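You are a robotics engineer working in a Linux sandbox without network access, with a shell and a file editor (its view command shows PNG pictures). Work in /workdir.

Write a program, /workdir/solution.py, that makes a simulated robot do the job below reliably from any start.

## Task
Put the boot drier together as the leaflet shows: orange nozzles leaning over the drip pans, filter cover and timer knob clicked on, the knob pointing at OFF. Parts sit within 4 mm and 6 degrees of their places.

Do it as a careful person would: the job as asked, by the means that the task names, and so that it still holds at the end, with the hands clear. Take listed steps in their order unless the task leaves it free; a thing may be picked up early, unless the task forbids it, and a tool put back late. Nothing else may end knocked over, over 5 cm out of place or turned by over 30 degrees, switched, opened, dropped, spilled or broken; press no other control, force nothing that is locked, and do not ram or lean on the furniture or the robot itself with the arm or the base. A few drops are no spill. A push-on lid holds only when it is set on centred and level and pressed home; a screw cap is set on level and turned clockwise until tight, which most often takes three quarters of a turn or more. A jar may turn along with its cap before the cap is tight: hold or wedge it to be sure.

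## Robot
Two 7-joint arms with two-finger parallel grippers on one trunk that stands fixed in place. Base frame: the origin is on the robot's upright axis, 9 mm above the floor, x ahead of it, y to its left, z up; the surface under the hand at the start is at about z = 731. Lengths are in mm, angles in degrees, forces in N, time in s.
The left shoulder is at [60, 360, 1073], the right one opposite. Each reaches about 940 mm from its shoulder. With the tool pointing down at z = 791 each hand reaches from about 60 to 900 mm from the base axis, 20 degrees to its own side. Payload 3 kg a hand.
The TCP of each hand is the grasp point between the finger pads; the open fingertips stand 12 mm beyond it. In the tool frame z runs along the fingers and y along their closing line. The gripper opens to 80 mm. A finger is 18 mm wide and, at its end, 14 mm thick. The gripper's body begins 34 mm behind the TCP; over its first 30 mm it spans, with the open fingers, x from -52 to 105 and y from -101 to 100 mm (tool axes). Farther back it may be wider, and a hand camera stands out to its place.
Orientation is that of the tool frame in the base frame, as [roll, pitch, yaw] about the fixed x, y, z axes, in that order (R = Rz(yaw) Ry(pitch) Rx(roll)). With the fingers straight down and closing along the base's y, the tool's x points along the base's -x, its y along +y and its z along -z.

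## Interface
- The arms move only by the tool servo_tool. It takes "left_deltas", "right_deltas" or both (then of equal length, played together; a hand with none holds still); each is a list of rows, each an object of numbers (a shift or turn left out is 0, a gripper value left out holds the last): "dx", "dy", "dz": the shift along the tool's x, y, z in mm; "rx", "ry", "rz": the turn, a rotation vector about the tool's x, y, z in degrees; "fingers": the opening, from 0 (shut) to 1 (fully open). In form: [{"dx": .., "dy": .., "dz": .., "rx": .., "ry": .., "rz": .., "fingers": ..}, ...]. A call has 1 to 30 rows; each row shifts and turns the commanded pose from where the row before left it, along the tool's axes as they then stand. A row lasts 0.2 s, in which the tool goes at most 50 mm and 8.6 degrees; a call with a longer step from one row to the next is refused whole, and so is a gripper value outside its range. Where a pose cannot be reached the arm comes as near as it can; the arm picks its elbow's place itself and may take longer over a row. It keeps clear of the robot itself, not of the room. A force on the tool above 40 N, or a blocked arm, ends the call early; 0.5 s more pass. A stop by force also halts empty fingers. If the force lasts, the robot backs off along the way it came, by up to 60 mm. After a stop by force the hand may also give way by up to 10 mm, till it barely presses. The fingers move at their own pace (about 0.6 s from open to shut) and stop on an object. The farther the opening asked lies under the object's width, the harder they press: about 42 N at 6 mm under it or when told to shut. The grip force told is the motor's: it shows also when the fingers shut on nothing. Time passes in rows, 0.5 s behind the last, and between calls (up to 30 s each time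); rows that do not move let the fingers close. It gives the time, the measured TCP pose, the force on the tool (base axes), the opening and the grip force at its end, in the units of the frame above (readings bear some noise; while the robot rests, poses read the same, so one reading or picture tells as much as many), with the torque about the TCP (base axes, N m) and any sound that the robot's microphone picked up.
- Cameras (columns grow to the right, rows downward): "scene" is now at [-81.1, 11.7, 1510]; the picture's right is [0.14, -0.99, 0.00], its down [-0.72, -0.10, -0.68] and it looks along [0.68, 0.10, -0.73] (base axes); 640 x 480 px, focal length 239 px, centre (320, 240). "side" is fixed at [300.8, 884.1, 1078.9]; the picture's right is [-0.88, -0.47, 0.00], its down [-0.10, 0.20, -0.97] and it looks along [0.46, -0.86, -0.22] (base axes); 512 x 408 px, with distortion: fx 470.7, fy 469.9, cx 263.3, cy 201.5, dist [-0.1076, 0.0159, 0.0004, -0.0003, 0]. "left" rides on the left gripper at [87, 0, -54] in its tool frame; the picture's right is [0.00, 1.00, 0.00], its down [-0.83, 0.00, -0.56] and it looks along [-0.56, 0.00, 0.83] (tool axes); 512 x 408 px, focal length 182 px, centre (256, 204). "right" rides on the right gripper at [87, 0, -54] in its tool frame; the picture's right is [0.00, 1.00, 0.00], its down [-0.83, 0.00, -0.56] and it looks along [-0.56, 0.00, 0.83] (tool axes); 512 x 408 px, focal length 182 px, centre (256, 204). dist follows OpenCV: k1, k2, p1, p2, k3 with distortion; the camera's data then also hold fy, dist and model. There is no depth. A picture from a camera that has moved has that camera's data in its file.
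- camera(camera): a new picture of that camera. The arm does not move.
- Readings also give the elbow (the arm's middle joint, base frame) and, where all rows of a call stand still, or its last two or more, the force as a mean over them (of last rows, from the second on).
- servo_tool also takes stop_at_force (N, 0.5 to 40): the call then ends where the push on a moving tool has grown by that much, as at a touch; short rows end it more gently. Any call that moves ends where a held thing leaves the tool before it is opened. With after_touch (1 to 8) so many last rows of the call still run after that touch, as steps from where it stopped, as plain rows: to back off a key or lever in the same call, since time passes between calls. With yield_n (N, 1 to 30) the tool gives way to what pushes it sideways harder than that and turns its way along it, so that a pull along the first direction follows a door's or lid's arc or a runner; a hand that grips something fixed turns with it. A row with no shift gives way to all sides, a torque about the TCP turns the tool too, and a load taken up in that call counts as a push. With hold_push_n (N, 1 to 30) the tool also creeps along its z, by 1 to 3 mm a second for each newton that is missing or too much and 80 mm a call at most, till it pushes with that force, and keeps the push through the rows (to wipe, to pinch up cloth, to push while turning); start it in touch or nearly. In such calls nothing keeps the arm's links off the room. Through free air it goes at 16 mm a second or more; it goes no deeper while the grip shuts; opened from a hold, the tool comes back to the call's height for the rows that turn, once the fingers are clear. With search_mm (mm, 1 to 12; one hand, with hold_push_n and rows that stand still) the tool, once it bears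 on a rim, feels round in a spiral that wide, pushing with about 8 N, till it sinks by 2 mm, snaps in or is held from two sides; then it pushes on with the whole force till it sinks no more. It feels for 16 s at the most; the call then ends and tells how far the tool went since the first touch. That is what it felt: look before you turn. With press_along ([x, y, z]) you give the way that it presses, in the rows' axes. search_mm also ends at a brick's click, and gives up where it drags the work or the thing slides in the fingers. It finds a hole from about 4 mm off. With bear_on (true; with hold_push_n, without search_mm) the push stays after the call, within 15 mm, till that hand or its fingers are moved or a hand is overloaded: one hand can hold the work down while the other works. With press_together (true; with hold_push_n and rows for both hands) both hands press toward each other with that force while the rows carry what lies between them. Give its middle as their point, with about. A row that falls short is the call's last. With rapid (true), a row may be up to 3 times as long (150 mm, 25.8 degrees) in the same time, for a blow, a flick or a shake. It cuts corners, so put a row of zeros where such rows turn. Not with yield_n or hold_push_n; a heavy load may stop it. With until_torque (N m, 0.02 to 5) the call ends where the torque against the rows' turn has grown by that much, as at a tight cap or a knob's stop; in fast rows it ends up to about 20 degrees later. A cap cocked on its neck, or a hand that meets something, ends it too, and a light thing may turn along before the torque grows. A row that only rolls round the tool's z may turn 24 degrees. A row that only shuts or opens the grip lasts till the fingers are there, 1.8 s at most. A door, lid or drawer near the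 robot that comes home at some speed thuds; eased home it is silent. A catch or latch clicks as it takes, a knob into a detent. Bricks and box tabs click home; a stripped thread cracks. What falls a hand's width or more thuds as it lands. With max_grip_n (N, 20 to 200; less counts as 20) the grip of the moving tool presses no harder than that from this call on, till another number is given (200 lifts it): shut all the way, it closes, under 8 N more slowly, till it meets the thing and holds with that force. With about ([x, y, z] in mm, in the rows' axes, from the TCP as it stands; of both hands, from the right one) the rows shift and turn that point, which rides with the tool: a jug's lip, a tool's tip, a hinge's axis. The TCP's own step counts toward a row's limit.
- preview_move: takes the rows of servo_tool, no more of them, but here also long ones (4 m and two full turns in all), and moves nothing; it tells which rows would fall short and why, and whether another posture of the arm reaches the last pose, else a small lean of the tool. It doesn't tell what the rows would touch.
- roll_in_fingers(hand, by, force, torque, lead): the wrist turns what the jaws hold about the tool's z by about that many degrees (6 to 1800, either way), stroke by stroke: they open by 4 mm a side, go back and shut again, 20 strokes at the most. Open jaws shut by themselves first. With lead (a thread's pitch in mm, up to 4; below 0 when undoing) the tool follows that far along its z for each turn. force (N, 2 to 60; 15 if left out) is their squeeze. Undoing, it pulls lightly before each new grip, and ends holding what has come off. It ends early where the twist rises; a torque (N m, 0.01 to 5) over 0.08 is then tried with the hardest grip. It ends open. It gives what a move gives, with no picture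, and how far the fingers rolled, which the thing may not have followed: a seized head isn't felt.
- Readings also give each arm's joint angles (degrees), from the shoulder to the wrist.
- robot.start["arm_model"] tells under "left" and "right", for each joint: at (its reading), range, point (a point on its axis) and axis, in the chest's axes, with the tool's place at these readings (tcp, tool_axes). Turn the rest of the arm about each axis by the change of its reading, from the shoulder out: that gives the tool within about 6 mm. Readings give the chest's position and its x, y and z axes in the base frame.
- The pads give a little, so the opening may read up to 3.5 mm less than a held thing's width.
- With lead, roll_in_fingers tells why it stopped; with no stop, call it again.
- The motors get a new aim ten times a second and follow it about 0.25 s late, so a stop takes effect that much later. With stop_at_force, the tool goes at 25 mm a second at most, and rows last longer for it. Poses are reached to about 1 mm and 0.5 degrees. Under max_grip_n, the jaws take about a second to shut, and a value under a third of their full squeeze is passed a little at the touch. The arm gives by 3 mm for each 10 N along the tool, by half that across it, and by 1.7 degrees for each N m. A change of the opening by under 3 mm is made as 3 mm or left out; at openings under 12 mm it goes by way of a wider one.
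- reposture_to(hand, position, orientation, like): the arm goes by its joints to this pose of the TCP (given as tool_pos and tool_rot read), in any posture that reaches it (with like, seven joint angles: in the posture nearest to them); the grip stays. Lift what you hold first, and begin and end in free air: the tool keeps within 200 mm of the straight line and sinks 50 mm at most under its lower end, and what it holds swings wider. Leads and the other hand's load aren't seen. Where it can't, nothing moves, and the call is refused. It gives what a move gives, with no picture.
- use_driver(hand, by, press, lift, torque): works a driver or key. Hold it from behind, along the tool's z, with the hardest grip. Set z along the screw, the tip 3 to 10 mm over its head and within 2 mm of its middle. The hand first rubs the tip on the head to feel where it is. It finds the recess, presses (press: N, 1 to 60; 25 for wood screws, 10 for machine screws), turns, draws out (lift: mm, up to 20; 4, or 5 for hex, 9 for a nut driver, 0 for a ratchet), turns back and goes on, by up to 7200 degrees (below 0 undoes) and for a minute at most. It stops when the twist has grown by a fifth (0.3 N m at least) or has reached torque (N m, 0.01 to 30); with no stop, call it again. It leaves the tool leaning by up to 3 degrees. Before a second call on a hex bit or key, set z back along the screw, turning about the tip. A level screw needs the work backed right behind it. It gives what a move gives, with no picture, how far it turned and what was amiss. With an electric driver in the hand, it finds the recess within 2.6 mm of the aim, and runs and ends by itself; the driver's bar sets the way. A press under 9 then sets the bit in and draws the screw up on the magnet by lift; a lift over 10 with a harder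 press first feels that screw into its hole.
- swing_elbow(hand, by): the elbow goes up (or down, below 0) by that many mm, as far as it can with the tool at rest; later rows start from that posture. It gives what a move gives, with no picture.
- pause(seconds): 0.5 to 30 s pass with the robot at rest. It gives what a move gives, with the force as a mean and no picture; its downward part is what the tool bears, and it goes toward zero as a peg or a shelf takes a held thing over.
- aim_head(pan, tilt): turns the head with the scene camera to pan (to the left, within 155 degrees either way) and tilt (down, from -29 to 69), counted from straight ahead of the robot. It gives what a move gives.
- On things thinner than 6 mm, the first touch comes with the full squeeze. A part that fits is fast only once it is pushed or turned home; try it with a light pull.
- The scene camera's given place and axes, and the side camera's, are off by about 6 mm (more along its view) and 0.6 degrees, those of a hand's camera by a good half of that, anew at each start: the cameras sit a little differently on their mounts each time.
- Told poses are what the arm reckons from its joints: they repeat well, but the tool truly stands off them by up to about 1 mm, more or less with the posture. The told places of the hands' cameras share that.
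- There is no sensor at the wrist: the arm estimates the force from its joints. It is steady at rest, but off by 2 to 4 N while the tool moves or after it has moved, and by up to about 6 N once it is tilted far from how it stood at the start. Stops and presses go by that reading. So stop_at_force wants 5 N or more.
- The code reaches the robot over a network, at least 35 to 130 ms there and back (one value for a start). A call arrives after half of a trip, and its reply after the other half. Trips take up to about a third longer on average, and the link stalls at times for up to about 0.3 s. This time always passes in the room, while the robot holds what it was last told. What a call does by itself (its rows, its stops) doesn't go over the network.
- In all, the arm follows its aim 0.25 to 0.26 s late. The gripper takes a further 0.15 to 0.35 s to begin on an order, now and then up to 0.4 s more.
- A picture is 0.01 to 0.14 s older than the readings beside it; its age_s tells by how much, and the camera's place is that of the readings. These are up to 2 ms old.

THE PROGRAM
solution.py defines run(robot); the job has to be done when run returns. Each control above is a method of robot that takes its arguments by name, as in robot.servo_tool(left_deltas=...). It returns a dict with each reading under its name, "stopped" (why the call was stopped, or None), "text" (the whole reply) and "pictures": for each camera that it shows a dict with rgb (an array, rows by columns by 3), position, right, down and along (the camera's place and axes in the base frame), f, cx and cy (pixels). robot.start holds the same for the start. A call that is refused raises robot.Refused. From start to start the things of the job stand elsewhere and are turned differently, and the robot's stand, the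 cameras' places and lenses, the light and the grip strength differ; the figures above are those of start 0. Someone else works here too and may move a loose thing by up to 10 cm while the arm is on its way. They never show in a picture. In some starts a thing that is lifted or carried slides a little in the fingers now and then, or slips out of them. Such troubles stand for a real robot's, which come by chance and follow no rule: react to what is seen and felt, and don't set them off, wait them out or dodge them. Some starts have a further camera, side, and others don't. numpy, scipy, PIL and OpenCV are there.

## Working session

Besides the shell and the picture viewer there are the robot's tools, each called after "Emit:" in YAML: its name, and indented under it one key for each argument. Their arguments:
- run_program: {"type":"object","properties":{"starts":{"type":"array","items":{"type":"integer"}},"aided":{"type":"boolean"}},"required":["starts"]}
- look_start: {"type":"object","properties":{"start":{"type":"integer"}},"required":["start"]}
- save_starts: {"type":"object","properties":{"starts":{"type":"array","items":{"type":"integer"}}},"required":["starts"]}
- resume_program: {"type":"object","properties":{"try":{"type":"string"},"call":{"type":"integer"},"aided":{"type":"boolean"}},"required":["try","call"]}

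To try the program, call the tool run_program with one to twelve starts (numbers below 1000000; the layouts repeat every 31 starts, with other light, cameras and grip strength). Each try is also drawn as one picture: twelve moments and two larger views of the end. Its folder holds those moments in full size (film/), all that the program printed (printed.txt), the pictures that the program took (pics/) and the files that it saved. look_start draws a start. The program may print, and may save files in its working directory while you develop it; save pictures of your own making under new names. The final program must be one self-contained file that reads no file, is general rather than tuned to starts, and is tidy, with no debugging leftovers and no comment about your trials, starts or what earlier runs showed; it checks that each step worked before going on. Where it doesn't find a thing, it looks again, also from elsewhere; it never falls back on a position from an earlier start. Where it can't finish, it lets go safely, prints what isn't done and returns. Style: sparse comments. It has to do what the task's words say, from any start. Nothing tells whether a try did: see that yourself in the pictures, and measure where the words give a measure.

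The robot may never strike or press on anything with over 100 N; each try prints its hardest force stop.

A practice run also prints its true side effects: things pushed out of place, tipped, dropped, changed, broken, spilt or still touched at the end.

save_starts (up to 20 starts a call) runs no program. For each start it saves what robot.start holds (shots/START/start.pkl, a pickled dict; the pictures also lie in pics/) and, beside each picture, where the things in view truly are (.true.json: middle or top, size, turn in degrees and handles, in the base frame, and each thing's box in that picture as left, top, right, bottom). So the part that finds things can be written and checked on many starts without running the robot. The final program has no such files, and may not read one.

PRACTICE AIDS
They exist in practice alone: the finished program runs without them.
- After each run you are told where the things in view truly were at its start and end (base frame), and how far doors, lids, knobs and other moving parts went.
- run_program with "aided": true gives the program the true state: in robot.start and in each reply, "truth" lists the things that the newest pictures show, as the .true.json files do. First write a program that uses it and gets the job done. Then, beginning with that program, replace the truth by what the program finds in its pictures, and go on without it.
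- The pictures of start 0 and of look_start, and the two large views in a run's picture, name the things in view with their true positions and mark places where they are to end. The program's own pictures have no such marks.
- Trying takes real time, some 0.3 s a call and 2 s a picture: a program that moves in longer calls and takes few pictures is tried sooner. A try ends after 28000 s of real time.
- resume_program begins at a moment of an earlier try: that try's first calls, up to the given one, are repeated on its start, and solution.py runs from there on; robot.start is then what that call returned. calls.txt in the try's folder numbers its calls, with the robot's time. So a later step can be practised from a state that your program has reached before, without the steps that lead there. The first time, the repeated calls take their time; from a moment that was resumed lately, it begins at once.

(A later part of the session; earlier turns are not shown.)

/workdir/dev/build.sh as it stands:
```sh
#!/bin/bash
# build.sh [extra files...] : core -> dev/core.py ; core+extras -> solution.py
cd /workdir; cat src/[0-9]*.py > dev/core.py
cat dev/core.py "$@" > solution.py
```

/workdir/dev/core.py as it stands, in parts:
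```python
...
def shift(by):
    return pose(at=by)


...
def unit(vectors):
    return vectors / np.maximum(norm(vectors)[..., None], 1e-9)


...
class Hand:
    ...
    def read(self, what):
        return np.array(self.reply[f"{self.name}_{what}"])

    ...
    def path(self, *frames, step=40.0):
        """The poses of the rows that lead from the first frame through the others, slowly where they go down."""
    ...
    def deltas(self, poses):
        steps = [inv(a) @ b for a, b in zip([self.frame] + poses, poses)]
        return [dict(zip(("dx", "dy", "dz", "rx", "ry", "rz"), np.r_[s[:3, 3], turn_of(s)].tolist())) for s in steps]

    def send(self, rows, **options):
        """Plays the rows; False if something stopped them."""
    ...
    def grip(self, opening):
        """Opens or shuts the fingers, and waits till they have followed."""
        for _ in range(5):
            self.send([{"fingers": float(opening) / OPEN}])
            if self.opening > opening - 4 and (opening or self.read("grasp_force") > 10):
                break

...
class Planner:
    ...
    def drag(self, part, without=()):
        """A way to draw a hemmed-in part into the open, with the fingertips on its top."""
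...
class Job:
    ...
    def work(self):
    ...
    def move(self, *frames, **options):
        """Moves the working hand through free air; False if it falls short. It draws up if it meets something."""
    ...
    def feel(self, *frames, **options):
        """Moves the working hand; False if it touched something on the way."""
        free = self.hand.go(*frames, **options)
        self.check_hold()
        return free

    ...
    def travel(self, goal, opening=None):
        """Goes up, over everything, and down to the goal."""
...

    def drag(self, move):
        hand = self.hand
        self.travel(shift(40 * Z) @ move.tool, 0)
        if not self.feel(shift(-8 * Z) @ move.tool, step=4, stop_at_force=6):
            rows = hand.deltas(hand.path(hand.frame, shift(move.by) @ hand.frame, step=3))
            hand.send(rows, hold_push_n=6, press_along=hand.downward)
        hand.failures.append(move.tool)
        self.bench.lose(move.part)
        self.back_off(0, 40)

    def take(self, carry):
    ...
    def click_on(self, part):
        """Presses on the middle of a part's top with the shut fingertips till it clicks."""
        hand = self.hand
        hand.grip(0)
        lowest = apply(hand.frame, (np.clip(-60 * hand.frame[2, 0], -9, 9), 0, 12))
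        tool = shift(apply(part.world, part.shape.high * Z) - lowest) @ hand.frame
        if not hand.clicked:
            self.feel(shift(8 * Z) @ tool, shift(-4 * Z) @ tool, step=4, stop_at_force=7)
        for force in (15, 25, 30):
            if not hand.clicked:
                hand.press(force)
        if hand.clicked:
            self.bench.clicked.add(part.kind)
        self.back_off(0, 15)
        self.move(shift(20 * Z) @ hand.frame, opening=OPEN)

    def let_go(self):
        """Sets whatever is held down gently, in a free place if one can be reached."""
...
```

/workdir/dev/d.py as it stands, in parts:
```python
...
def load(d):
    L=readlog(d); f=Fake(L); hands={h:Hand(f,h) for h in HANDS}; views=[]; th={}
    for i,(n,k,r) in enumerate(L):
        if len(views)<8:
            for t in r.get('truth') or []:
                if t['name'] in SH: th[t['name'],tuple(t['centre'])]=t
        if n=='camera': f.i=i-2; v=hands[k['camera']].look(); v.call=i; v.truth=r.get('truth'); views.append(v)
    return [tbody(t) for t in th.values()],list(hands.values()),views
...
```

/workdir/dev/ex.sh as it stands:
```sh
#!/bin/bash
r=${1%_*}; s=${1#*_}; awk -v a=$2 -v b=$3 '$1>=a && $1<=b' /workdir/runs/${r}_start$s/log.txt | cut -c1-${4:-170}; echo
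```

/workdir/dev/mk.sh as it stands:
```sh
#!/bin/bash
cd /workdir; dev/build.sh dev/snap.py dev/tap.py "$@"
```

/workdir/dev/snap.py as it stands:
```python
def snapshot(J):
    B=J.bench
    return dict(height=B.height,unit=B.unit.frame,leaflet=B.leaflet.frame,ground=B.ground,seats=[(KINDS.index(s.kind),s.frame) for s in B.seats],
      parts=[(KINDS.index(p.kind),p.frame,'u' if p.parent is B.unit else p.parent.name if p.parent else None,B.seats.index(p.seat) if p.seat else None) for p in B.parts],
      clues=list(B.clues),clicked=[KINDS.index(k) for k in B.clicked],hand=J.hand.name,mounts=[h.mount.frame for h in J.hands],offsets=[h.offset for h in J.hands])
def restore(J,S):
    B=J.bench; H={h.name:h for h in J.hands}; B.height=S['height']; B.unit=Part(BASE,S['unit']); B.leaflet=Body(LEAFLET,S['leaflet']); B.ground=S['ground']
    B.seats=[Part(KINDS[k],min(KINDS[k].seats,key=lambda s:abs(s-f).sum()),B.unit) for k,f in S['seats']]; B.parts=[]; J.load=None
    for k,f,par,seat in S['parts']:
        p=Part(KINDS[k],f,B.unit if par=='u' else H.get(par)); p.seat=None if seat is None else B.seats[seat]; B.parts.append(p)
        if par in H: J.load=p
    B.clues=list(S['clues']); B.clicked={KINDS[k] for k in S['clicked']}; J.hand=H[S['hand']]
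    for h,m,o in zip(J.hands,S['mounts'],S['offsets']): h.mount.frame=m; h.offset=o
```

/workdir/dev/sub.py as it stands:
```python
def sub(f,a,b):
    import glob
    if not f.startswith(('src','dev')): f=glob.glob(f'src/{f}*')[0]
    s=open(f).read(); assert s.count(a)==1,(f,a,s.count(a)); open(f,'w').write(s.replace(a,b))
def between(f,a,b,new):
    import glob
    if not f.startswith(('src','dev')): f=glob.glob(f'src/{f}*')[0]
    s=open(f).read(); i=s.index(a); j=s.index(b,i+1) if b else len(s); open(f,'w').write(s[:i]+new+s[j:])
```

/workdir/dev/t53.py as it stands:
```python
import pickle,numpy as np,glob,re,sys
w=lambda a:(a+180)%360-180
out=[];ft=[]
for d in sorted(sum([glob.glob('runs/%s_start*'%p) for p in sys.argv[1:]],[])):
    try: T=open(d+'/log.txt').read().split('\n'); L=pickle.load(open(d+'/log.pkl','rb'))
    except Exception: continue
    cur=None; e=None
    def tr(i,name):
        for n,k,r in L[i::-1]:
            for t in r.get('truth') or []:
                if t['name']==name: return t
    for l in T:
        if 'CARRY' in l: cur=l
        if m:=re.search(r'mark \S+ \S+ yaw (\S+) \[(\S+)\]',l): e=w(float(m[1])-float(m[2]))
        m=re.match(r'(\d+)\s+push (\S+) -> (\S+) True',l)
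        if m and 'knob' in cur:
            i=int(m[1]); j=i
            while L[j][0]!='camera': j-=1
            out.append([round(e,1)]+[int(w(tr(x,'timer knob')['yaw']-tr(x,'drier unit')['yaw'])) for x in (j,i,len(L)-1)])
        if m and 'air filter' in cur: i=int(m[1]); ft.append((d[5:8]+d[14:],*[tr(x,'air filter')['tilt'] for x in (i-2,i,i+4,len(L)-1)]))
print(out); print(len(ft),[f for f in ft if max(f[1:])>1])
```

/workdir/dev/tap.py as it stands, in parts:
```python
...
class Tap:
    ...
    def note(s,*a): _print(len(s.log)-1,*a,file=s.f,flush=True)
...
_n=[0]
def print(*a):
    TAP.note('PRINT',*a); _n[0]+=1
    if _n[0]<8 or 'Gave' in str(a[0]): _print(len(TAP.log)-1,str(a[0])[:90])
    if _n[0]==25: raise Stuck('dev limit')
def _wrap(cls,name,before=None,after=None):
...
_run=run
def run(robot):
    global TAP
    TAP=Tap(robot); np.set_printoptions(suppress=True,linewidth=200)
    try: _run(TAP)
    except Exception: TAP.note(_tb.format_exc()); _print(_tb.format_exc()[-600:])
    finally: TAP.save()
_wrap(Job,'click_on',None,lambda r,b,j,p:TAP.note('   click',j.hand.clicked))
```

```bash
cd /workdir && python3 - <<'E'
import sys; sys.path.insert(0,'dev')
from sub import *
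between('70','''    def drag(self, move):''','''        hand.failures.append(move.tool)''','''    def drag(self, move):
        """Draws a part along with the fingertips on its top or, if it is open there, against its wall."""
        hand = self.hand
        self.travel(shift(20 * Z) @ move.tool, 0)
        if self.feel(shift(-8 * Z) @ move.tool, step=2, stop_at_force=6):
            self.feel(shift(move.by + 12 * unit(move.by)) @ hand.frame, step=3, stop_at_force=8)
        else:
            rows = hand.deltas(hand.path(hand.frame, shift(move.by) @ hand.frame, step=3))
            hand.send(rows, hold_push_n=6, press_along=hand.downward)
''')
sub('70','shift(-4 * Z) @ tool, step=4, stop_at_force=7)','shift(-3 * Z) @ tool, step=3, stop_at_force=7)')
between('70','def run(robot):',None,'''def run(robot):
    job = Job(robot)
    try:
        job.work()
    except Exception as reason:
        print(f"Gave up: {reason}. Not in place:", ", ".join(seat.kind.name for seat in job.bench.empty) or "unknown")
    try:
        job.let_go()
        job.travel(job.hand.rest)
    except Exception as reason:
        print(f"The hand isn't parked: {reason}")
''')
sub('dev/tap.py',"    TAP.note('PRINT',*a); _n[0]+=1\n","    TAP.note('PRINT',*a); _n[0]+=1\n    if 'Gave' in str(a[0]) or 'parked' in str(a[0]): TAP.note(_tb.format_exc())\n")
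E
dev/mk.sh; cat dev/ev.py
```

```text
import pickle,sys,glob,numpy as np,re
SE={'air filter':([(-30,-42)],2,180),'filter cover':([(-30,-42)],0,180),'timer knob':([(40,-46)],0,360),'cedar block':([(0,8)],0,1),'drip pan':([(-105,-38),(105,-38)],0,180),'glove duct':([(-38,54),(38,54)],0,180),'glove paddle':([(-38,54),(38,54)],39,180),'boot duct':([(-110,48),(110,48)],0,180),'boot nozzle':([(-110,35),(110,35)],77,360)}
for d in sorted(sum((glob.glob(f'runs/{a}*') for a in sys.argv[1:]),[])):
    L=pickle.load(open(d+'/log.pkl','rb')); txt=open(d+'/log.txt').read()
    T=max([r.get('truth') or [] for n,k,r in L if n=='camera'][-4:][::-1],key=len)
    out=[]
    U=[t for t in T if t['name']=='drier unit']
    for t in T if U else []:
        if t['name'] in SE:
            u=U[0]; a=np.radians(u['yaw']); R=np.array([[np.cos(a),np.sin(a)],[-np.sin(a),np.cos(a)]]); p=R@(np.array(t['centre'][:2])-u['centre'][:2]); S,z,m=SE[t['name']]
            e=min(np.linalg.norm(p-s) for s in S); dz=t['foot_top_z'][0]-u['foot_top_z'][0]-52.3-z; dy=(t['yaw']-u['yaw']+m/2)%m-m/2
            if e>2.5 or abs(dz)>2.5 or abs(dy)>2.5 or min(t['tilt'],180-t['tilt'])>2 or t['tilt']>90 or t['name']=='timer knob': out.append('%s %.1f z%.1f y%d t%d'%(t['name'],e,dz,dy,t['tilt']))
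    print(d[5:],len(L),'calls',L[-1][2].get('clock'),'s',txt.count('CARRY'),'carries',txt.count('SLID'),'slid?',len(T),out[:3])
    P=re.findall(r'(\d+) PRINT (.*)',txt)
    for n,p in P[:8]+P[8:][-1:]: print('     ',n,p[:150])
    if 'Traceback' in txt: print(txt[-400:])
```

Emit:
run_program:
  starts: [312,313,314,319,320,323,324,325]
  aided: true

```text
start 312: the program ran to its end; ended at 676 s after 372 calls; force stops 0; side effects: none; picture: runs/028_start312/film.png
truly, at the start (base frame, mm): drier unit middle [667.0, 175.0, 768.0], turned -86.0 degrees; boot duct middle [454.0, 285.0, 781.0], turned 131.0 degrees; boot nozzle middle [669.0, 503.0, 778.0], turned -4.0 degrees; glove duct middle [858.0, 126.0, 761.0], turned 73.0 degrees; glove paddle middle [718.0, 371.0, 779.0], turned 138.0 degrees; drip pan middle [536.0, 435.0, 742.0], turned -144.0 degrees; boot duct middle [763.0, -41.0, 781.0], turned -21.0 degrees; boot nozzle middle [797.0, -163.0, 778.0], turned -72.0 degrees; glove duct middle [431.0, -17.0, 761.0], turned 153.0 degrees; glove paddle middle [616.0, -231.0, 779.0], turned -58.0 degrees; drip pan middle [559.0, -36.0, 742.0], turned 165.0 degrees; air filter middle [483.0, 202.0, 744.0], turned -95.0 degrees; cedar block middle [696.0, -264.0, 746.0], turned 162.0 degrees; filter cover middle [443.0, 107.0, 747.0], turned 132.0 degrees; timer knob middle [710.0, -160.0, 743.0], turned 4.0 degrees
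truly, at the end (base frame, mm): drier unit middle [667.0, 175.0, 768.0], turned -86.0 degrees; boot duct middle [723.0, 68.0, 833.0], turned 95.0 degrees; boot nozzle middle [694.0, 286.0, 908.0], turned -85.0 degrees; glove duct middle [718.0, 217.0, 813.0], turned -86.0 degrees; glove paddle middle [724.0, 141.0, 871.0], turned 94.0 degrees; drip pan middle [621.0, 276.0, 795.0], turned -85.0 degrees; boot duct middle [707.0, 288.0, 833.0], turned -85.0 degrees; boot nozzle middle [710.0, 67.0, 908.0], turned -85.0 degrees; glove duct middle [724.0, 141.0, 813.0], turned -86.0 degrees; glove paddle middle [719.0, 217.0, 871.0], turned -86.0 degrees; drip pan middle [638.0, 66.0, 795.0], turned 94.0 degrees; cedar block middle [675.0, 175.0, 799.0], turned -27.0 degrees; filter cover middle [623.0, 201.0, 800.0], turned 95.0 degrees; timer knob middle [624.0, 131.0, 796.0], turned -85.0 degrees; splash guard middle [702.0, -778.0, 744.0], turned -85.0 degrees; pot stand middle [697.0, -940.0, 768.0], turned -85.0 degrees

start 313: the program ran to its end; ended at 508 s after 241 calls; force stops 0; side effects: none; picture: runs/028_start313/film.png
truly, at the start (base frame, mm): drier unit middle [674.0, 23.0, 770.0], turned -88.0 degrees; boot duct middle [673.0, 237.0, 782.0], turned -24.0 degrees; boot nozzle middle [765.0, 245.0, 780.0], turned -37.0 degrees; glove duct middle [876.0, 21.0, 762.0], turned 93.0 degrees; glove paddle middle [679.0, 389.0, 781.0], turned -94.0 degrees; drip pan middle [389.0, 215.0, 744.0], turned -91.0 degrees; boot duct middle [598.0, -367.0, 782.0], turned 41.0 degrees; boot nozzle middle [596.0, -227.0, 780.0], turned 56.0 degrees; glove duct middle [828.0, -289.0, 762.0], turned -56.0 degrees; glove paddle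 middle [490.0, -42.0, 781.0], turned 127.0 degrees; drip pan middle [542.0, -123.0, 744.0], turned 80.0 degrees; air filter middle [524.0, 59.0, 746.0], turned -65.0 degrees; cedar block middle [712.0, -186.0, 748.0], turned 125.0 degrees; filter cover middle [407.0, 87.0, 749.0], turned 149.0 degrees; timer knob middle [545.0, -301.0, 745.0], turned 39.0 degrees
truly, at the end (base frame, mm): drier unit middle [628.0, -22.0, 777.0], turned -85.0 degrees; boot duct middle [673.0, 237.0, 782.0], turned -24.0 degrees; boot nozzle middle [765.0, 245.0, 780.0], turned -37.0 degrees; glove duct middle [876.0, 21.0, 762.0], turned 93.0 degrees; glove paddle middle [679.0, 389.0, 781.0], turned -94.0 degrees; drip pan middle [389.0, 215.0, 744.0], turned -91.0 degrees; boot duct middle [598.0, -367.0, 782.0], turned 41.0 degrees; boot nozzle middle [596.0, -227.0, 780.0], turned 56.0 degrees; glove duct middle [439.0, -301.0, 762.0], turned 90.0 degrees; glove paddle middle [490.0, -42.0, 781.0], turned 127.0 degrees; drip pan middle [523.0, -131.0, 744.0], turned 90.0 degrees; air filter middle [587.0, 5.0, 811.0], turned -85.0 degrees; cedar block middle [712.0, -186.0, 748.0], turned 125.0 degrees; filter cover middle [587.0, 5.0, 813.0], turned -85.0 degrees; timer knob middle [589.0, -65.0, 809.0], turned -98.0 degrees; splash guard middle [636.0, -909.0, 746.0], turned -88.0 degrees
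112 the timer knob doesn't sit as it should
134 the timer knob left the fingers
191 no proper hold on the glove duct
239 Gave up: no way to bring the timer knob to its place. Not in place:

start 314: the program ran to its end; ended at 843 s after 468 calls; force stops 0; side effects: none; picture: runs/028_start314/film.png
truly, at the start (base frame, mm): drier unit middle [718.0, 118.0, 779.0], turned -85.0 degrees; boot duct middle [860.0, 257.0, 791.0], turned 14.0 degrees; boot nozzle middle [696.0, 486.0, 789.0], turned -153.0 degrees; glove duct middle [815.0, 324.0, 771.0], turned -6.0 degrees; glove paddle middle [663.0, 333.0, 790.0], turned -144.0 degrees; drip pan middle [525.0, 312.0, 753.0], turned 125.0 degrees; boot duct middle [721.0, -79.0, 791.0], turned -57.0 degrees; boot nozzle middle [815.0, -160.0, 789.0], turned -31.0 degrees; glove duct middle [640.0, -106.0, 771.0], turned 77.0 degrees; glove paddle middle [783.0, -255.0, 790.0], turned -149.0 degrees; drip pan middle [525.0, -40.0, 753.0], turned -147.0 degrees; air filter middle [450.0, 171.0, 755.0], turned -134.0 degrees; cedar block middle [719.0, -255.0, 757.0], turned 138.0 degrees; filter cover middle [453.0, 63.0, 758.0], turned 63.0 degrees; timer knob middle [548.0, -205.0, 754.0], turned 56.0 degrees
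truly, at the end (base frame, mm): drier unit middle [718.0, 118.0, 779.0], turned -85.0 degrees; boot duct middle [757.0, 232.0, 844.0], turned -85.0 degrees; boot nozzle middle [743.0, 231.0, 919.0], turned -86.0 degrees; glove duct middle [769.0, 160.0, 824.0], turned -85.0 degrees; glove paddle middle [769.0, 160.0, 882.0], turned 95.0 degrees; drip pan middle [671.0, 220.0, 806.0], turned 96.0 degrees; boot duct middle [775.0, 13.0, 844.0], turned -85.0 degrees; boot nozzle middle [761.0, 12.0, 919.0], turned -85.0 degrees; glove duct middle [775.0, 85.0, 824.0], turned 95.0 degrees; glove paddle middle [776.0, 85.0, 882.0], turned 95.0 degrees; drip pan middle [688.0, 10.0, 806.0], turned 95.0 degrees; air filter middle [673.0, 144.0, 810.0], turned -85.0 degrees; cedar block middle [726.0, 119.0, 810.0], turned -144.0 degrees; filter cover middle [673.0, 145.0, 811.0], turned -85.0 degrees; timer knob middle [675.0, 75.0, 807.0], turned -86.0 degrees; splash guard middle [748.0, -807.0, 755.0], turned -83.0 degrees
123 the cedar block left the fingers
235 the glove duct left the fingers

start 319: the program ran to its end; ended at 763 s after 385 calls; force stops 0; side effects: none; picture: runs/028_start319/film.png
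truly, at the start (base frame, mm): drier unit middle [710.0, 6.0, 768.0], turned -84.0 degrees; boot duct middle [624.0, 201.0, 780.0], turned -28.0 degrees; boot nozzle middle [883.0, 247.0, 777.0], turned -9.0 degrees; glove duct middle [688.0, 309.0, 760.0], turned -132.0 degrees; glove paddle middle [444.0, 243.0, 778.0], turned 16.0 degrees; drip pan middle [412.0, 106.0, 741.0], turned 95.0 degrees; boot duct middle [830.0, -169.0, 780.0], turned -172.0 degrees; boot nozzle middle [823.0, -265.0, 777.0], turned 53.0 degrees; glove duct middle [596.0, -160.0, 760.0], turned -131.0 degrees; glove paddle middle [535.0, -99.0, 778.0], turned -33.0 degrees; drip pan middle [390.0, -105.0, 741.0], turned -61.0 degrees; air filter middle [472.0, -23.0, 743.0], turned -149.0 degrees; cedar block middle [491.0, 70.0, 745.0], turned 35.0 degrees; filter cover middle [556.0, 21.0, 747.0], turned -85.0 degrees; timer knob middle [706.0, -224.0, 742.0], turned 20.0 degrees
truly, at the end (base frame, mm): drier unit middle [708.0, 6.0, 768.0], turned -84.0 degrees; boot duct middle [744.0, 121.0, 833.0], turned 97.0 degrees; boot nozzle middle [731.0, 120.0, 907.0], turned -83.0 degrees; glove duct middle [758.0, 50.0, 813.0], turned -84.0 degrees; glove paddle middle [759.0, 49.0, 870.0], turned 96.0 degrees; drip pan middle [682.0, -103.0, 794.0], turned 96.0 degrees; boot duct middle [768.0, -98.0, 833.0], turned -83.0 degrees; boot nozzle middle [755.0, -100.0, 907.0], turned -83.0 degrees; glove duct middle [767.0, -26.0, 813.0], turned 96.0 degrees; glove paddle middle [767.0, -26.0, 870.0], turned -84.0 degrees; drip pan middle [659.0, 107.0, 794.0], turned -84.0 degrees; air filter middle [664.0, 31.0, 797.0], turned -84.0 degrees; cedar block middle [716.0, 7.0,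 798.0], turned -99.0 degrees; filter cover middle [663.0, 31.0, 800.0], turned -84.0 degrees; timer knob middle [667.0, -39.0, 796.0], turned -86.0 degrees; splash guard middle [747.0, -930.0, 743.0], turned -83.0 degrees

start 320: the program ran to its end; ended at 713 s after 401 calls; force stops 0; side effects: none; picture: runs/028_start320/film.png
truly, at the start (base frame, mm): drier unit middle [654.0, 116.0, 776.0], turned -92.0 degrees; boot duct middle [813.0, 250.0, 788.0], turned -84.0 degrees; boot nozzle middle [556.0, 422.0, 786.0], turned -7.0 degrees; glove duct middle [788.0, 318.0, 768.0], turned 93.0 degrees; glove paddle middle [689.0, 371.0, 787.0], turned 131.0 degrees; drip pan middle [443.0, 338.0, 750.0], turned -173.0 degrees; boot duct middle [744.0, -134.0, 788.0], turned -80.0 degrees; boot nozzle middle [677.0, -71.0, 786.0], turned -82.0 degrees; glove duct middle [671.0, -299.0, 768.0], turned 176.0 degrees; glove paddle middle [508.0, -94.0, 787.0], turned -152.0 degrees; drip pan middle [364.0, 79.0, 750.0], turned -94.0 degrees; air filter middle [516.0, 262.0, 752.0], turned -80.0 degrees; cedar block middle [410.0, 174.0, 754.0], turned -130.0 degrees; filter cover middle [487.0, 89.0, 755.0], turned -157.0 degrees; timer knob middle [403.0, -6.0, 751.0], turned 56.0 degrees; leaflet middle [963.0, -177.0, 873.0], turned -92.0 degrees
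truly, at the end (base frame, mm): drier unit middle [654.0, 116.0, 776.0], turned -92.0 degrees; boot duct middle [705.0, 224.0, 841.0], turned -92.0 degrees; boot nozzle middle [692.0, 224.0, 916.0], turned -91.0 degrees; glove duct middle [709.0, 152.0, 821.0], turned -92.0 degrees; glove paddle middle [706.0, 77.0, 879.0], turned 88.0 degrees; drip pan middle [619.0, 223.0, 803.0], turned -92.0 degrees; boot duct middle [698.0, 5.0, 841.0], turned -93.0 degrees; boot nozzle middle [684.0, 6.0, 916.0], turned -93.0 degrees; glove duct middle [706.0, 76.0, 821.0], turned 88.0 degrees; glove paddle middle [709.0, 152.0, 879.0], turned -92.0 degrees; drip pan middle [612.0, 12.0, 803.0], turned -91.0 degrees; air filter middle [612.0, 147.0, 806.0], turned -92.0 degrees; cedar block middle [661.0, 116.0, 807.0], turned 64.0 degrees; filter cover middle [613.0, 148.0, 808.0], turned 88.0 degrees; timer knob middle [606.0, 78.0, 804.0], turned -91.0 degrees; splash guard middle [571.0, -844.0, 752.0], turned -90.0 degrees
83 things have changed round the timer knob
188 the glove duct is held across its corners

start 323: the program ran to its end; ended at 795 s after 407 calls; force stops 0; side effects: none; picture: runs/028_start323/film.png
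truly, at the start (base frame, mm): drier unit middle [644.0, 141.0, 768.0], turned -92.0 degrees; boot duct middle [574.0, 367.0, 780.0], turned -80.0 degrees; boot nozzle middle [783.0, 444.0, 778.0], turned -23.0 degrees; glove duct middle [573.0, -57.0, 760.0], turned -25.0 degrees; glove paddle middle [418.0, 156.0, 779.0], turned -3.0 degrees; drip pan middle [461.0, 406.0, 742.0], turned -22.0 degrees; boot duct middle [562.0, -169.0, 780.0], turned -150.0 degrees; boot nozzle middle [739.0, -135.0, 778.0], turned -133.0 degrees; glove duct middle [763.0, -50.0, 760.0], turned -8.0 degrees; glove paddle middle [517.0, -277.0, 779.0], turned 36.0 degrees; drip pan middle [466.0, -48.0, 742.0], turned -63.0 degrees; air filter middle [405.0, 305.0, 744.0], turned 24.0 degrees; cedar block middle [630.0, -221.0, 746.0], turned 22.0 degrees; filter cover middle [496.0, 172.0, 747.0], turned 166.0 degrees; timer knob middle [664.0, -54.0, 743.0], turned 42.0 degrees
truly, at the end (base frame, mm): drier unit middle [644.0, 141.0, 768.0], turned -92.0 degrees; boot duct middle [688.0, 29.0, 833.0], turned -92.0 degrees; boot nozzle middle [684.0, 249.0, 908.0], turned -92.0 degrees; glove duct middle [700.0, 177.0, 813.0], turned 87.0 degrees; glove paddle middle [700.0, 177.0, 871.0], turned 87.0 degrees; drip pan middle [610.0, 248.0, 795.0], turned -92.0 degrees; boot duct middle [697.0, 249.0, 833.0], turned -92.0 degrees; boot nozzle middle [675.0, 29.0, 908.0], turned -92.0 degrees; glove duct middle [697.0, 101.0, 813.0], turned -92.0 degrees; glove paddle middle [697.0, 101.0, 871.0], turned 88.0 degrees; drip pan middle [602.0, 38.0, 795.0], turned -92.0 degrees; air filter middle [604.0, 173.0, 797.0], turned -92.0 degrees; cedar block middle [652.0, 141.0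, 799.0], turned -167.0 degrees; filter cover middle [604.0, 173.0, 800.0], turned 88.0 degrees; timer knob middle [597.0, 103.0, 796.0], turned -94.0 degrees; splash guard middle [591.0, -826.0, 744.0], turned -88.0 degrees

start 324: the program ran to its end; ended at 855 s after 466 calls; force stops 0; side effects: none; picture: runs/028_start324/film.png
truly, at the start (base frame, mm): drier unit middle [866.0, -7.0, 771.0], turned 8.0 degrees; boot duct middle [523.0, 55.0, 783.0], turned -86.0 degrees; boot nozzle middle [841.0, 238.0, 780.0], turned 43.0 degrees; glove duct middle [753.0, 277.0, 763.0], turned -18.0 degrees; glove paddle middle [564.0, 233.0, 781.0], turned -148.0 degrees; drip pan middle [734.0, 163.0, 744.0], turned -80.0 degrees; boot duct middle [763.0, -211.0, 783.0], turned -3.0 degrees; boot nozzle middle [686.0, -365.0, 780.0], turned -76.0 degrees; glove duct middle [834.0, -248.0, 763.0], turned -31.0 degrees; glove paddle middle [812.0, -297.0, 781.0], turned 2.0 degrees; drip pan middle [446.0, -195.0, 744.0], turned -64.0 degrees; air filter middle [662.0, 29.0, 746.0], turned 151.0 degrees; cedar block middle [647.0, -179.0, 748.0], turned 60.0 degrees; filter cover middle [577.0, -139.0, 749.0], turned 52.0 degrees; timer knob middle [623.0, -464.0, 745.0], turned -121.0 degrees
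truly, at the end (base frame, mm): drier unit middle [758.0, 3.0, 771.0], turned 11.0 degrees; boot duct middle [856.0, 71.0, 836.0], turned 11.0 degrees; boot nozzle middle [859.0, 59.0, 910.0], turned 11.0 degrees; glove duct middle [784.0, 64.0, 816.0], turned -169.0 degrees; glove paddle middle [783.0, 64.0, 873.0], turned 11.0 degrees; drip pan middle [662.0, -55.0, 797.0], turned 11.0 degrees; boot duct middle [641.0, 28.0, 836.0], turned -169.0 degrees; boot nozzle middle [644.0, 15.0, 910.0], turned 12.0 degrees; glove duct middle [710.0, 49.0, 816.0], turned -168.0 degrees; glove paddle middle [710.0, 49.0, 873.0], turned 12.0 degrees; drip pan middle [868.0, -13.0, 797.0], turned -169.0 degrees; air filter middle [736.0, -44.0, 801.0], turned -169.0 degrees; cedar block middle [756.0, 11.0, 801.0], turned 52.0 degrees; filter cover middle [736.0, -44.0, 802.0], turned 11.0 degrees; timer knob middle [806.0, -35.0, 798.0], turned 12.0 degrees; splash guard middle [600.0, -1021.0, 746.0], turned -94.0 degrees

start 325: the program ran to its end; ended at 766 s after 399 calls; force stops 0; side effects: none; picture: runs/028_start325/film.png
truly, at the start (base frame, mm): drier unit middle [683.0, 99.0, 785.0], turned -93.0 degrees; boot duct middle [889.0, 148.0, 797.0], turned -59.0 degrees; boot nozzle middle [663.0, 423.0, 794.0], turned -21.0 degrees; glove duct middle [670.0, 302.0, 777.0], turned -89.0 degrees; glove paddle middle [845.0, 265.0, 795.0], turned -157.0 degrees; drip pan middle [509.0, 323.0, 758.0], turned 70.0 degrees; boot duct middle [775.0, -197.0, 797.0], turned -100.0 degrees; boot nozzle middle [823.0, -97.0, 794.0], turned -172.0 degrees; glove duct middle [740.0, -133.0, 777.0], turned 59.0 degrees; glove paddle middle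 [551.0, -139.0, 795.0], turned 107.0 degrees; drip pan middle [660.0, -153.0, 758.0], turned -9.0 degrees; air filter middle [436.0, 196.0, 760.0], turned 5.0 degrees; cedar block middle [500.0, -92.0, 762.0], turned 172.0 degrees; filter cover middle [511.0, 167.0, 763.0], turned -96.0 degrees; timer knob middle [571.0, -247.0, 759.0], turned 147.0 degrees
truly, at the end (base frame, mm): drier unit middle [683.0, 100.0, 785.0], turned -93.0 degrees; boot duct middle [736.0, 207.0, 850.0], turned -92.0 degrees; boot nozzle middle [722.0, 207.0, 924.0], turned -91.0 degrees; glove duct middle [739.0, 135.0, 830.0], turned 88.0 degrees; glove paddle middle [740.0, 135.0, 887.0], turned 88.0 degrees; drip pan middle [651.0, 207.0, 811.0], turned 87.0 degrees; boot duct middle [726.0, -12.0, 850.0], turned -91.0 degrees; boot nozzle middle [713.0, -12.0, 924.0], turned -91.0 degrees; glove duct middle [736.0, 59.0, 830.0], turned 88.0 degrees; glove paddle middle [735.0, 59.0, 887.0], turned 88.0 degrees; drip pan middle [641.0, -4.0, 811.0], turned 87.0 degrees; air filter middle [643.0, 131.0, 815.0], turned -93.0 degrees; cedar block middle [691.0, 99.0, 815.0], turned -176.0 degrees; filter cover middle [643.0, 131.0, 816.0], turned -93.0 degrees; timer knob middle [636.0, 62.0, 812.0], turned -93.0 degrees; splash guard middle [550.0, -792.0, 760.0], turned -94.0 degrees
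35 the air filter isn't where it was
104 things have changed round the timer knob
```

```bash
cd /workdir && export OMP_NUM_THREADS=1; python3 dev/ev.py 028 | grep start | cut -c1-200; python3 dev/t53.py 028; dev/ex.sh 028_313 80 192 140 | grep -v "FOUND \[\]"; python3 - <<'E'
import pickle,numpy as np
L=pickle.load(open('/workdir/runs/028_start313/log.pkl','rb'))
for i in list(range(97,112))+list(range(128,138)):
    n,k,r=L[i]; T={t['name']:t for t in r.get('truth') or []}
    h='left' if 'left_deltas' in k else 'right'
    if n=='servo_tool': print(i,r[h+'_tool_pos'],r[h+'_tool_rot'],np.round(r[h+'_ft_force']),r[h+'_width'],r.get('heard',''),[(*map(int,T[x]['centre']),int(T[x]['yaw']),T[x]['tilt']) for x in ('timer knob','drier unit') if x in T])
E
```

```text
028_start312 373 calls 676.1 s 14 carries 6 slid? 16 ['timer knob 0.9 z0.7 y1 t0']
028_start313 242 calls 508.2 s 6 carries 3 slid? 16 ['boot duct 145.4 z-50.3 y61 t0', 'boot nozzle 190.6 z-127.3 y48 t0', 'glove duct 197.5 z-50.3 y-2 t0']
028_start314 469 calls 842.5 s 18 carries 12 slid? 16 ['glove duct 0.8 z0.7 y0 t180', 'cedar block 0.3 z0.7 y0 t180', 'timer knob 1.1 z0.7 y-1 t0']
028_start319 386 calls 763.1 s 14 carries 9 slid? 16 ['timer knob 0.7 z1.7 y-2 t0']
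028_start320 402 calls 712.6 s 16 carries 8 slid? 16 ['timer knob 0.7 z0.7 y1 t0']
028_start323 408 calls 795.2 s 14 carries 7 slid? 16 ['timer knob 0.5 z0.7 y-2 t0']
028_start324 467 calls 854.9 s 18 carries 6 slid? 16 ['timer knob 0.5 z0.7 y1 t0']
028_start325 400 calls 765.7 s 16 carries 5 slid? 16 ['timer knob 1.1 z0.7 y0 t0']
[[0.7, 0, 0, 1], [-0.4, -4, -4, -13], [0.9, -1, 0, -1], [0.1, 1, 1, -2], [0.3, 0, 0, 1], [0.4, -1, -2, -2], [0.7, -1, 0, 1], [0.2, 0, 0, 0]]
8 [('028313', 1, 1, 1, 5), ('028320', 2, 1, 2, 2)]
80    see [-1.4 -0.3  0.2] U70 co92 bd95 pa89 ce94 no89
80    settle co 2.1 0.3 True
80 CARRY timer knob right cost 33 w 30 42.0 at [ 544. -301.  744.] lean 0 0 seat [-0. -0. 20.]
86    see [-1.7 -1.   3. ] pa94 bd60 ce76 no77 kn86
86    mark 0.45 1.7 yaw 38.6 [39.0]
88    grip 29.4 28.7 [1.4 1.3 1.2]
91    see [-0.9  0.3  0. ] pa97 bd44 no76 kn54 ('held', [-1.5, -0.0, -0.0], [0.0, 0.0, -0.0])
91    SLID? -0.07 -> 0.90 [ 0.6 -0.  -2.4] [-0.   0.2 -0. ]
95    see [-0.4  0.7  0.4] U79 co92 pa83 gd96 gp80 no86 kn56 ('held', [2.3, 0.0, 0.0], [-0.0, -0.0, -0.0])
95    SLID? 0.10 -> 0.92 [-0.2  0.   2.9] [ 0.   0.1 -0. ]
98    see [-0.2  0.9  0.6] U73 co86 pa87 gd98 gp77 no92 kn94 ('held', [-0.0, 0.0, -0.0], [0.0, -0.0, 0.0])
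100    !  3 (right hand): it sank and bears again, or is held from two sides; the com [-1.1, -0.3, -9.3]
100    push 10.7 -> 1.3 True [-0.1  0.   1.8]
101    settle kn 0.0 0.0 False
103    grip 0.0 22.6 [-0.1 -0.3 -0.7]
107    ! snap 
110    click True
112    see [0.8 0.7 0.5] U78 co92 pa85 gd96 gp72 no87 kn94
112    mark 0.48 -6.0 yaw -93.5 [-93.0]
112    settle kn 1.4 5.9 False
112 PRINT the timer knob doesn't sit as it should
126    see [-0.6  0.1  0.2] U83 co94 bd93 pa80 gd90 gp94 ce74 no84 no87
126    WAYUP kn False 1.0 5 51 [0]
126    mark 0.38 -6.0 yaw -93.5 [-93.0]
126    settle kn 0.4 5.9 False
126    FOUND [('kn', [631.0, -19.0, 796.0], [-0.0, -0.0, 1.0], (2, 0))] missing [] 1.1s
126    see [-0.  0.  0.] U84 co94 bd93 pa80 gd90 gp94 ce74 no85 no87 kn88
126    see [-0.  0. -0.] U84 co95 bd93 pa81 gd90 gp94 ce74 no86 no87 kn88
126 CARRY timer knob right cost 26 w 30 42.0 at [631. -18. 796.] lean 0 0 seat [ 0. -0. 17.]
129    see [0.1 0.4 0. ] U87 co89 gd96 gp83 ce71 kn95
129    WAYUP kn False 1.0 51 73 [0]
129    mark 0.44 1.0 yaw -93.0 [-93.0]
131    grip 29.4 28.9 [ 0.7 -0.2  0.4]
133    ! thud 16 (right hand): the held thing left the tool; the commanded pose is now th
134 PRINT the timer knob left the fingers
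147    see [-1.1  0.7 -0.9] U10 co13 bd95 pa25 gd94 gp77 ce48 no83 no77
147    WAYUP kn False 1.0 5 59 [6]
147    mark 0.40 -36.8 yaw -98.2 [-98.0]
147    FOUND [('kn', [590.0, -65.0, 807.0], [0.01, -0.08, 1.0], (2, 6))] missing ['ce', 'pa'] 2.5s
159    see [ 0.4  0.7 -0. ] U13 co17 gp84 bd92 no80 kn86
159    WAYUP pa False 1.0 5 36 [0]
159    FOUND [('pa', [524.0, -131.0, 743.0], [0.02, -0.01, 1.0], (2, 0)), ('ce', [711.0, -186.0, 747.0], [-0.0, -0.0, 1.0], (1, 0))] missing
171    see [ 0.6  1.3 -0.4] U13 co19 gd91 bd94 gd85 no81 kn69 pa49 ce58
171    see [ 0.5  0.  -1. ] U80 co8 gd92 bd95 gd76 no81 kn77 pa49 ce58
183    see [ 0.7 -0.1  0.1] gp85 bd95 no82 kn79 ce66
183    WAYUP pa False 1.0 5 33 [0]
183    FOUND [('pa', [525.0, -131.0, 744.0], [-0.02, -0.01, 1.0], (2, 0))] missing [] 1.2s
183    see [ 0.1 -0.1  0.3] gp86 bd95 no82 kn79 ce66 pa67
183    see [ 0.1 -0.1  0.1] gp86 bd95 no82 kn79 ce65 pa67
183 CARRY glove duct left cost 47 w 30 42.0 at [875.  19. 762.] lean 45 45 [600.  80. 762.] [-0.  -6.6 48.6]
189    see [-0.7 -0.5 -2.4] gd97
190    !  7 (left hand): the arm was blocked (forearm on something outside); the comm
191 PRINT no proper hold on the glove duct

99 [633.0, -19.0, 818.0] [-179.9, 0.4, 152.4] [ 1. -2. -0.] 29.0  [(632, -18, 808, -92, 0), (674, 23, 770, -88, 0)]
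100 [631.9, -19.3, 808.6] [-179.9, 0.2, 152.4] [-0.  0.  2.] 29.0  [(630, -19, 799, -92, 1), (674, 23, 770, -88, 0)]
101 [631.9, -19.4, 808.5] [-179.9, 0.2, 152.3] [ 0. -0.  0.] 42.0  [(630, -18, 799, -92, 0), (674, 23, 770, -88, 0)]
102 [632.0, -19.2, 858.2] [-179.9, 0.2, 152.4] [-0. -0. -1.] 42.0  [(630, -18, 799, -92, 0), (674, 23, 770, -88, 0)]
103 [632.1, -19.2, 858.2] [-179.9, 0.2, 152.4] [-0. -0. -1.] 0.0  [(630, -18, 799, -92, 0), (674, 23, 770, -88, 0)]
104 [634.2, -19.1, 821.7] [-179.9, 0.2, 152.4] [ 0. -0.  2.] 0.0  [(630, -18, 799, -92, 0), (674, 23, 770, -88, 0)]
105 [634.4, -19.0, 821.4] [-179.9, 0.2, 152.4] [-5. -4. 16.] 0.0  [(630, -18, 799, -92, 0), (674, 23, 770, -88, 0)]
106 [634.5, -19.0, 821.2] [-179.9, 0.1, 152.4] [-8. -6. 25.] 0.0  [(631, -18, 799, -92, 0), (674, 23, 770, -88, 0)]
107 [634.3, -19.1, 820.5] [-180.0, 0.1, 152.5] [-11.  -7.  29.] 0.0 snap [(630, -19, 798, -93, 0), (674, 23, 770, -88, 0)]
108 [634.1, -19.3, 821.0] [-179.9, 0.2, 152.4] [0. 0. 2.] 0.0  [(630, -19, 798, -93, 0), (674, 23, 770, -88, 0)]
109 [633.9, -18.2, 835.6] [-179.9, 0.2, 152.4] [0. 1. 1.] 0.0  [(630, -19, 798, -93, 0), (674, 23, 770, -88, 0)]
110 [633.7, -19.3, 855.8] [179.7, 0.0, 152.4] [1. 1. 1.] 79.8  [(630, -19, 798, -93, 0), (674, 23, 770, -88, 0)]
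130 [630.3, -17.8, 803.3] [-180.0, 0.3, -122.9] [ 1. -0.  0.] 42.0  [(630, -19, 798, -93, 0), (674, 23, 770, -88, 0)]
131 [630.7, -18.1, 803.4] [-180.0, 0.3, -122.9] [ 1. -0.  0.] 29.4  [(630, -18, 798, -93, 0), (674, 23, 770, -88, 0)]
132 [627.9, -18.9, 823.7] [179.2, -0.2, -122.9] [  3.   0. -16.] 29.6  [(627, -19, 817, -94, 7), (669, 20, 783, -89, 7)]
133 [626.6, -17.8, 980.0] [180.0, 0.7, -122.9] [0. 1. 1.] 0.0 thud [(589, -65, 809, -98, 6), (628, -22, 777, -85, 6)]
134 [626.6, -18.1, 979.8] [-180.0, 0.6, -123.0] [-0. -0.  0.] 23.9  [(589, -65, 809, -98, 6), (628, -22, 777, -85, 6)]
135 [626.9, -39.8, 914.5] [-179.6, -9.8, -90.1] [-1. -0.  0.] 79.8  [(589, -65, 809, -98, 6), (628, -22, 777, -85, 6)]
```

```bash
cd /workdir && cat > dev/x_turn.py <<'E'


def run(robot):
    h=Hand(robot,'right')
    def say(t):
        T={x['name']:x for x in h.reply.get('truth') or []}
        print(t,h.read('tool_rot')[2],h.read('ft_torque')[2],[(T[x]['yaw']) for x in ('timer knob','drier unit') if x in T],h.reply.get('heard',''),(h.reply['stopped'] or '')[:16])
    for a in (5,5,10):
        h.send([{'rz':-a/5}]*5); say(a)
    h.grip(42); say('open')
E
dev/build.sh dev/x_turn.py; python3 - <<'E'
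import pickle,numpy as np
L=pickle.load(open('/workdir/runs/028_start313/log.pkl','rb'))
for i in (188,190): r=L[i][2]; print([r['left_'+k] for k in ('tool_pos','tool_rot','elbow','joint angles','ft_force')])
print(r['stopped'])
print([t for n,k,r in L for t in r.get('truth') or [] if t['name']=='leaflet'][-1])
E
```

```text
[[866.8, 16.6, 835.0], [179.8, -44.8, 3.1], [357.8, 231.1, 1106.1], [23.7, 69.6, -1.3, 54.4, -50.8, 22.3, -111.2], [-0.8, 1.2, -0.4]]
[[869.2, 19.4, 788.4], [179.8, -44.8, 3.1], [360.0, 231.9, 1060.1], [23.6, 77.6, -1.9, 46.6, -50.2, 21.8, -111.4], [-2.2, 1.4, 0.6]]
stopped in row 7 (left hand): the arm was blocked (forearm on something outside); the commanded pose is now the measured one
{'name': 'leaflet', 'centre': [993.0, -279.0, 867.0], 'size': [420.0, 193.0, 265.0], 'yaw': -91.0, 'tilt': 0, 'foot_top_z': [735.0, 1000.0]}
```

Emit:
resume_program:
  try: "028_start313"
  call: 131
  aided: true

```text
start 313: the program ran to its end; ended at 262 s after 4 calls; force stops 0; side effects: none; picture: runs/029_start313/film.png
truly, at the start (base frame, mm): drier unit middle [674.0, 23.0, 770.0], turned -88.0 degrees; boot duct middle [673.0, 237.0, 782.0], turned -24.0 degrees; boot nozzle middle [765.0, 245.0, 780.0], turned -37.0 degrees; glove duct middle [876.0, 21.0, 762.0], turned 93.0 degrees; glove paddle middle [679.0, 389.0, 781.0], turned -94.0 degrees; drip pan middle [389.0, 215.0, 744.0], turned -91.0 degrees; boot duct middle [598.0, -367.0, 782.0], turned 41.0 degrees; boot nozzle middle [596.0, -227.0, 780.0], turned 56.0 degrees; glove duct middle [828.0, -289.0, 762.0], turned -56.0 degrees; glove paddle middle [490.0, -42.0, 781.0], turned 127.0 degrees; drip pan middle [542.0, -123.0, 744.0], turned 80.0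 degrees; air filter middle [524.0, 59.0, 746.0], turned -65.0 degrees; cedar block middle [712.0, -186.0, 748.0], turned 125.0 degrees; filter cover middle [407.0, 87.0, 749.0], turned 149.0 degrees; timer knob middle [545.0, -301.0, 745.0], turned 39.0 degrees
truly, at the end (base frame, mm): drier unit middle [674.0, 23.0, 770.0], turned -88.0 degrees; boot duct middle [673.0, 237.0, 782.0], turned -24.0 degrees; boot nozzle middle [765.0, 245.0, 780.0], turned -37.0 degrees; glove duct middle [876.0, 21.0, 762.0], turned 93.0 degrees; glove paddle middle [679.0, 389.0, 781.0], turned -94.0 degrees; drip pan middle [389.0, 215.0, 744.0], turned -91.0 degrees; boot duct middle [598.0, -367.0, 782.0], turned 41.0 degrees; boot nozzle middle [596.0, -227.0, 780.0], turned 56.0 degrees; glove duct middle [828.0, -289.0, 762.0], turned -56.0 degrees; glove paddle middle [490.0, -42.0, 781.0], turned 127.0 degrees; drip pan middle [542.0, -123.0, 744.0], turned 80.0 degrees; air filter middle [631.0, 52.0, 801.0], turned -88.0 degrees; cedar block middle [712.0, -186.0, 748.0], turned 125.0 degrees; filter cover middle [631.0, 52.0, 802.0], turned -88.0 degrees; timer knob middle [630.0, -18.0, 798.0], turned -73.0 degrees; leaflet middle [993.0, -279.0, 867.0], turned -91.0 degrees
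5 -118.1 -0.03 [-88.0, -88.0]  
5 -113.1 0.01 [-83.0, -88.0]  
10 -103.2 0.01 [-73.0, -88.0]  
open -103.2 0.04 [-73.0, -88.0]
```

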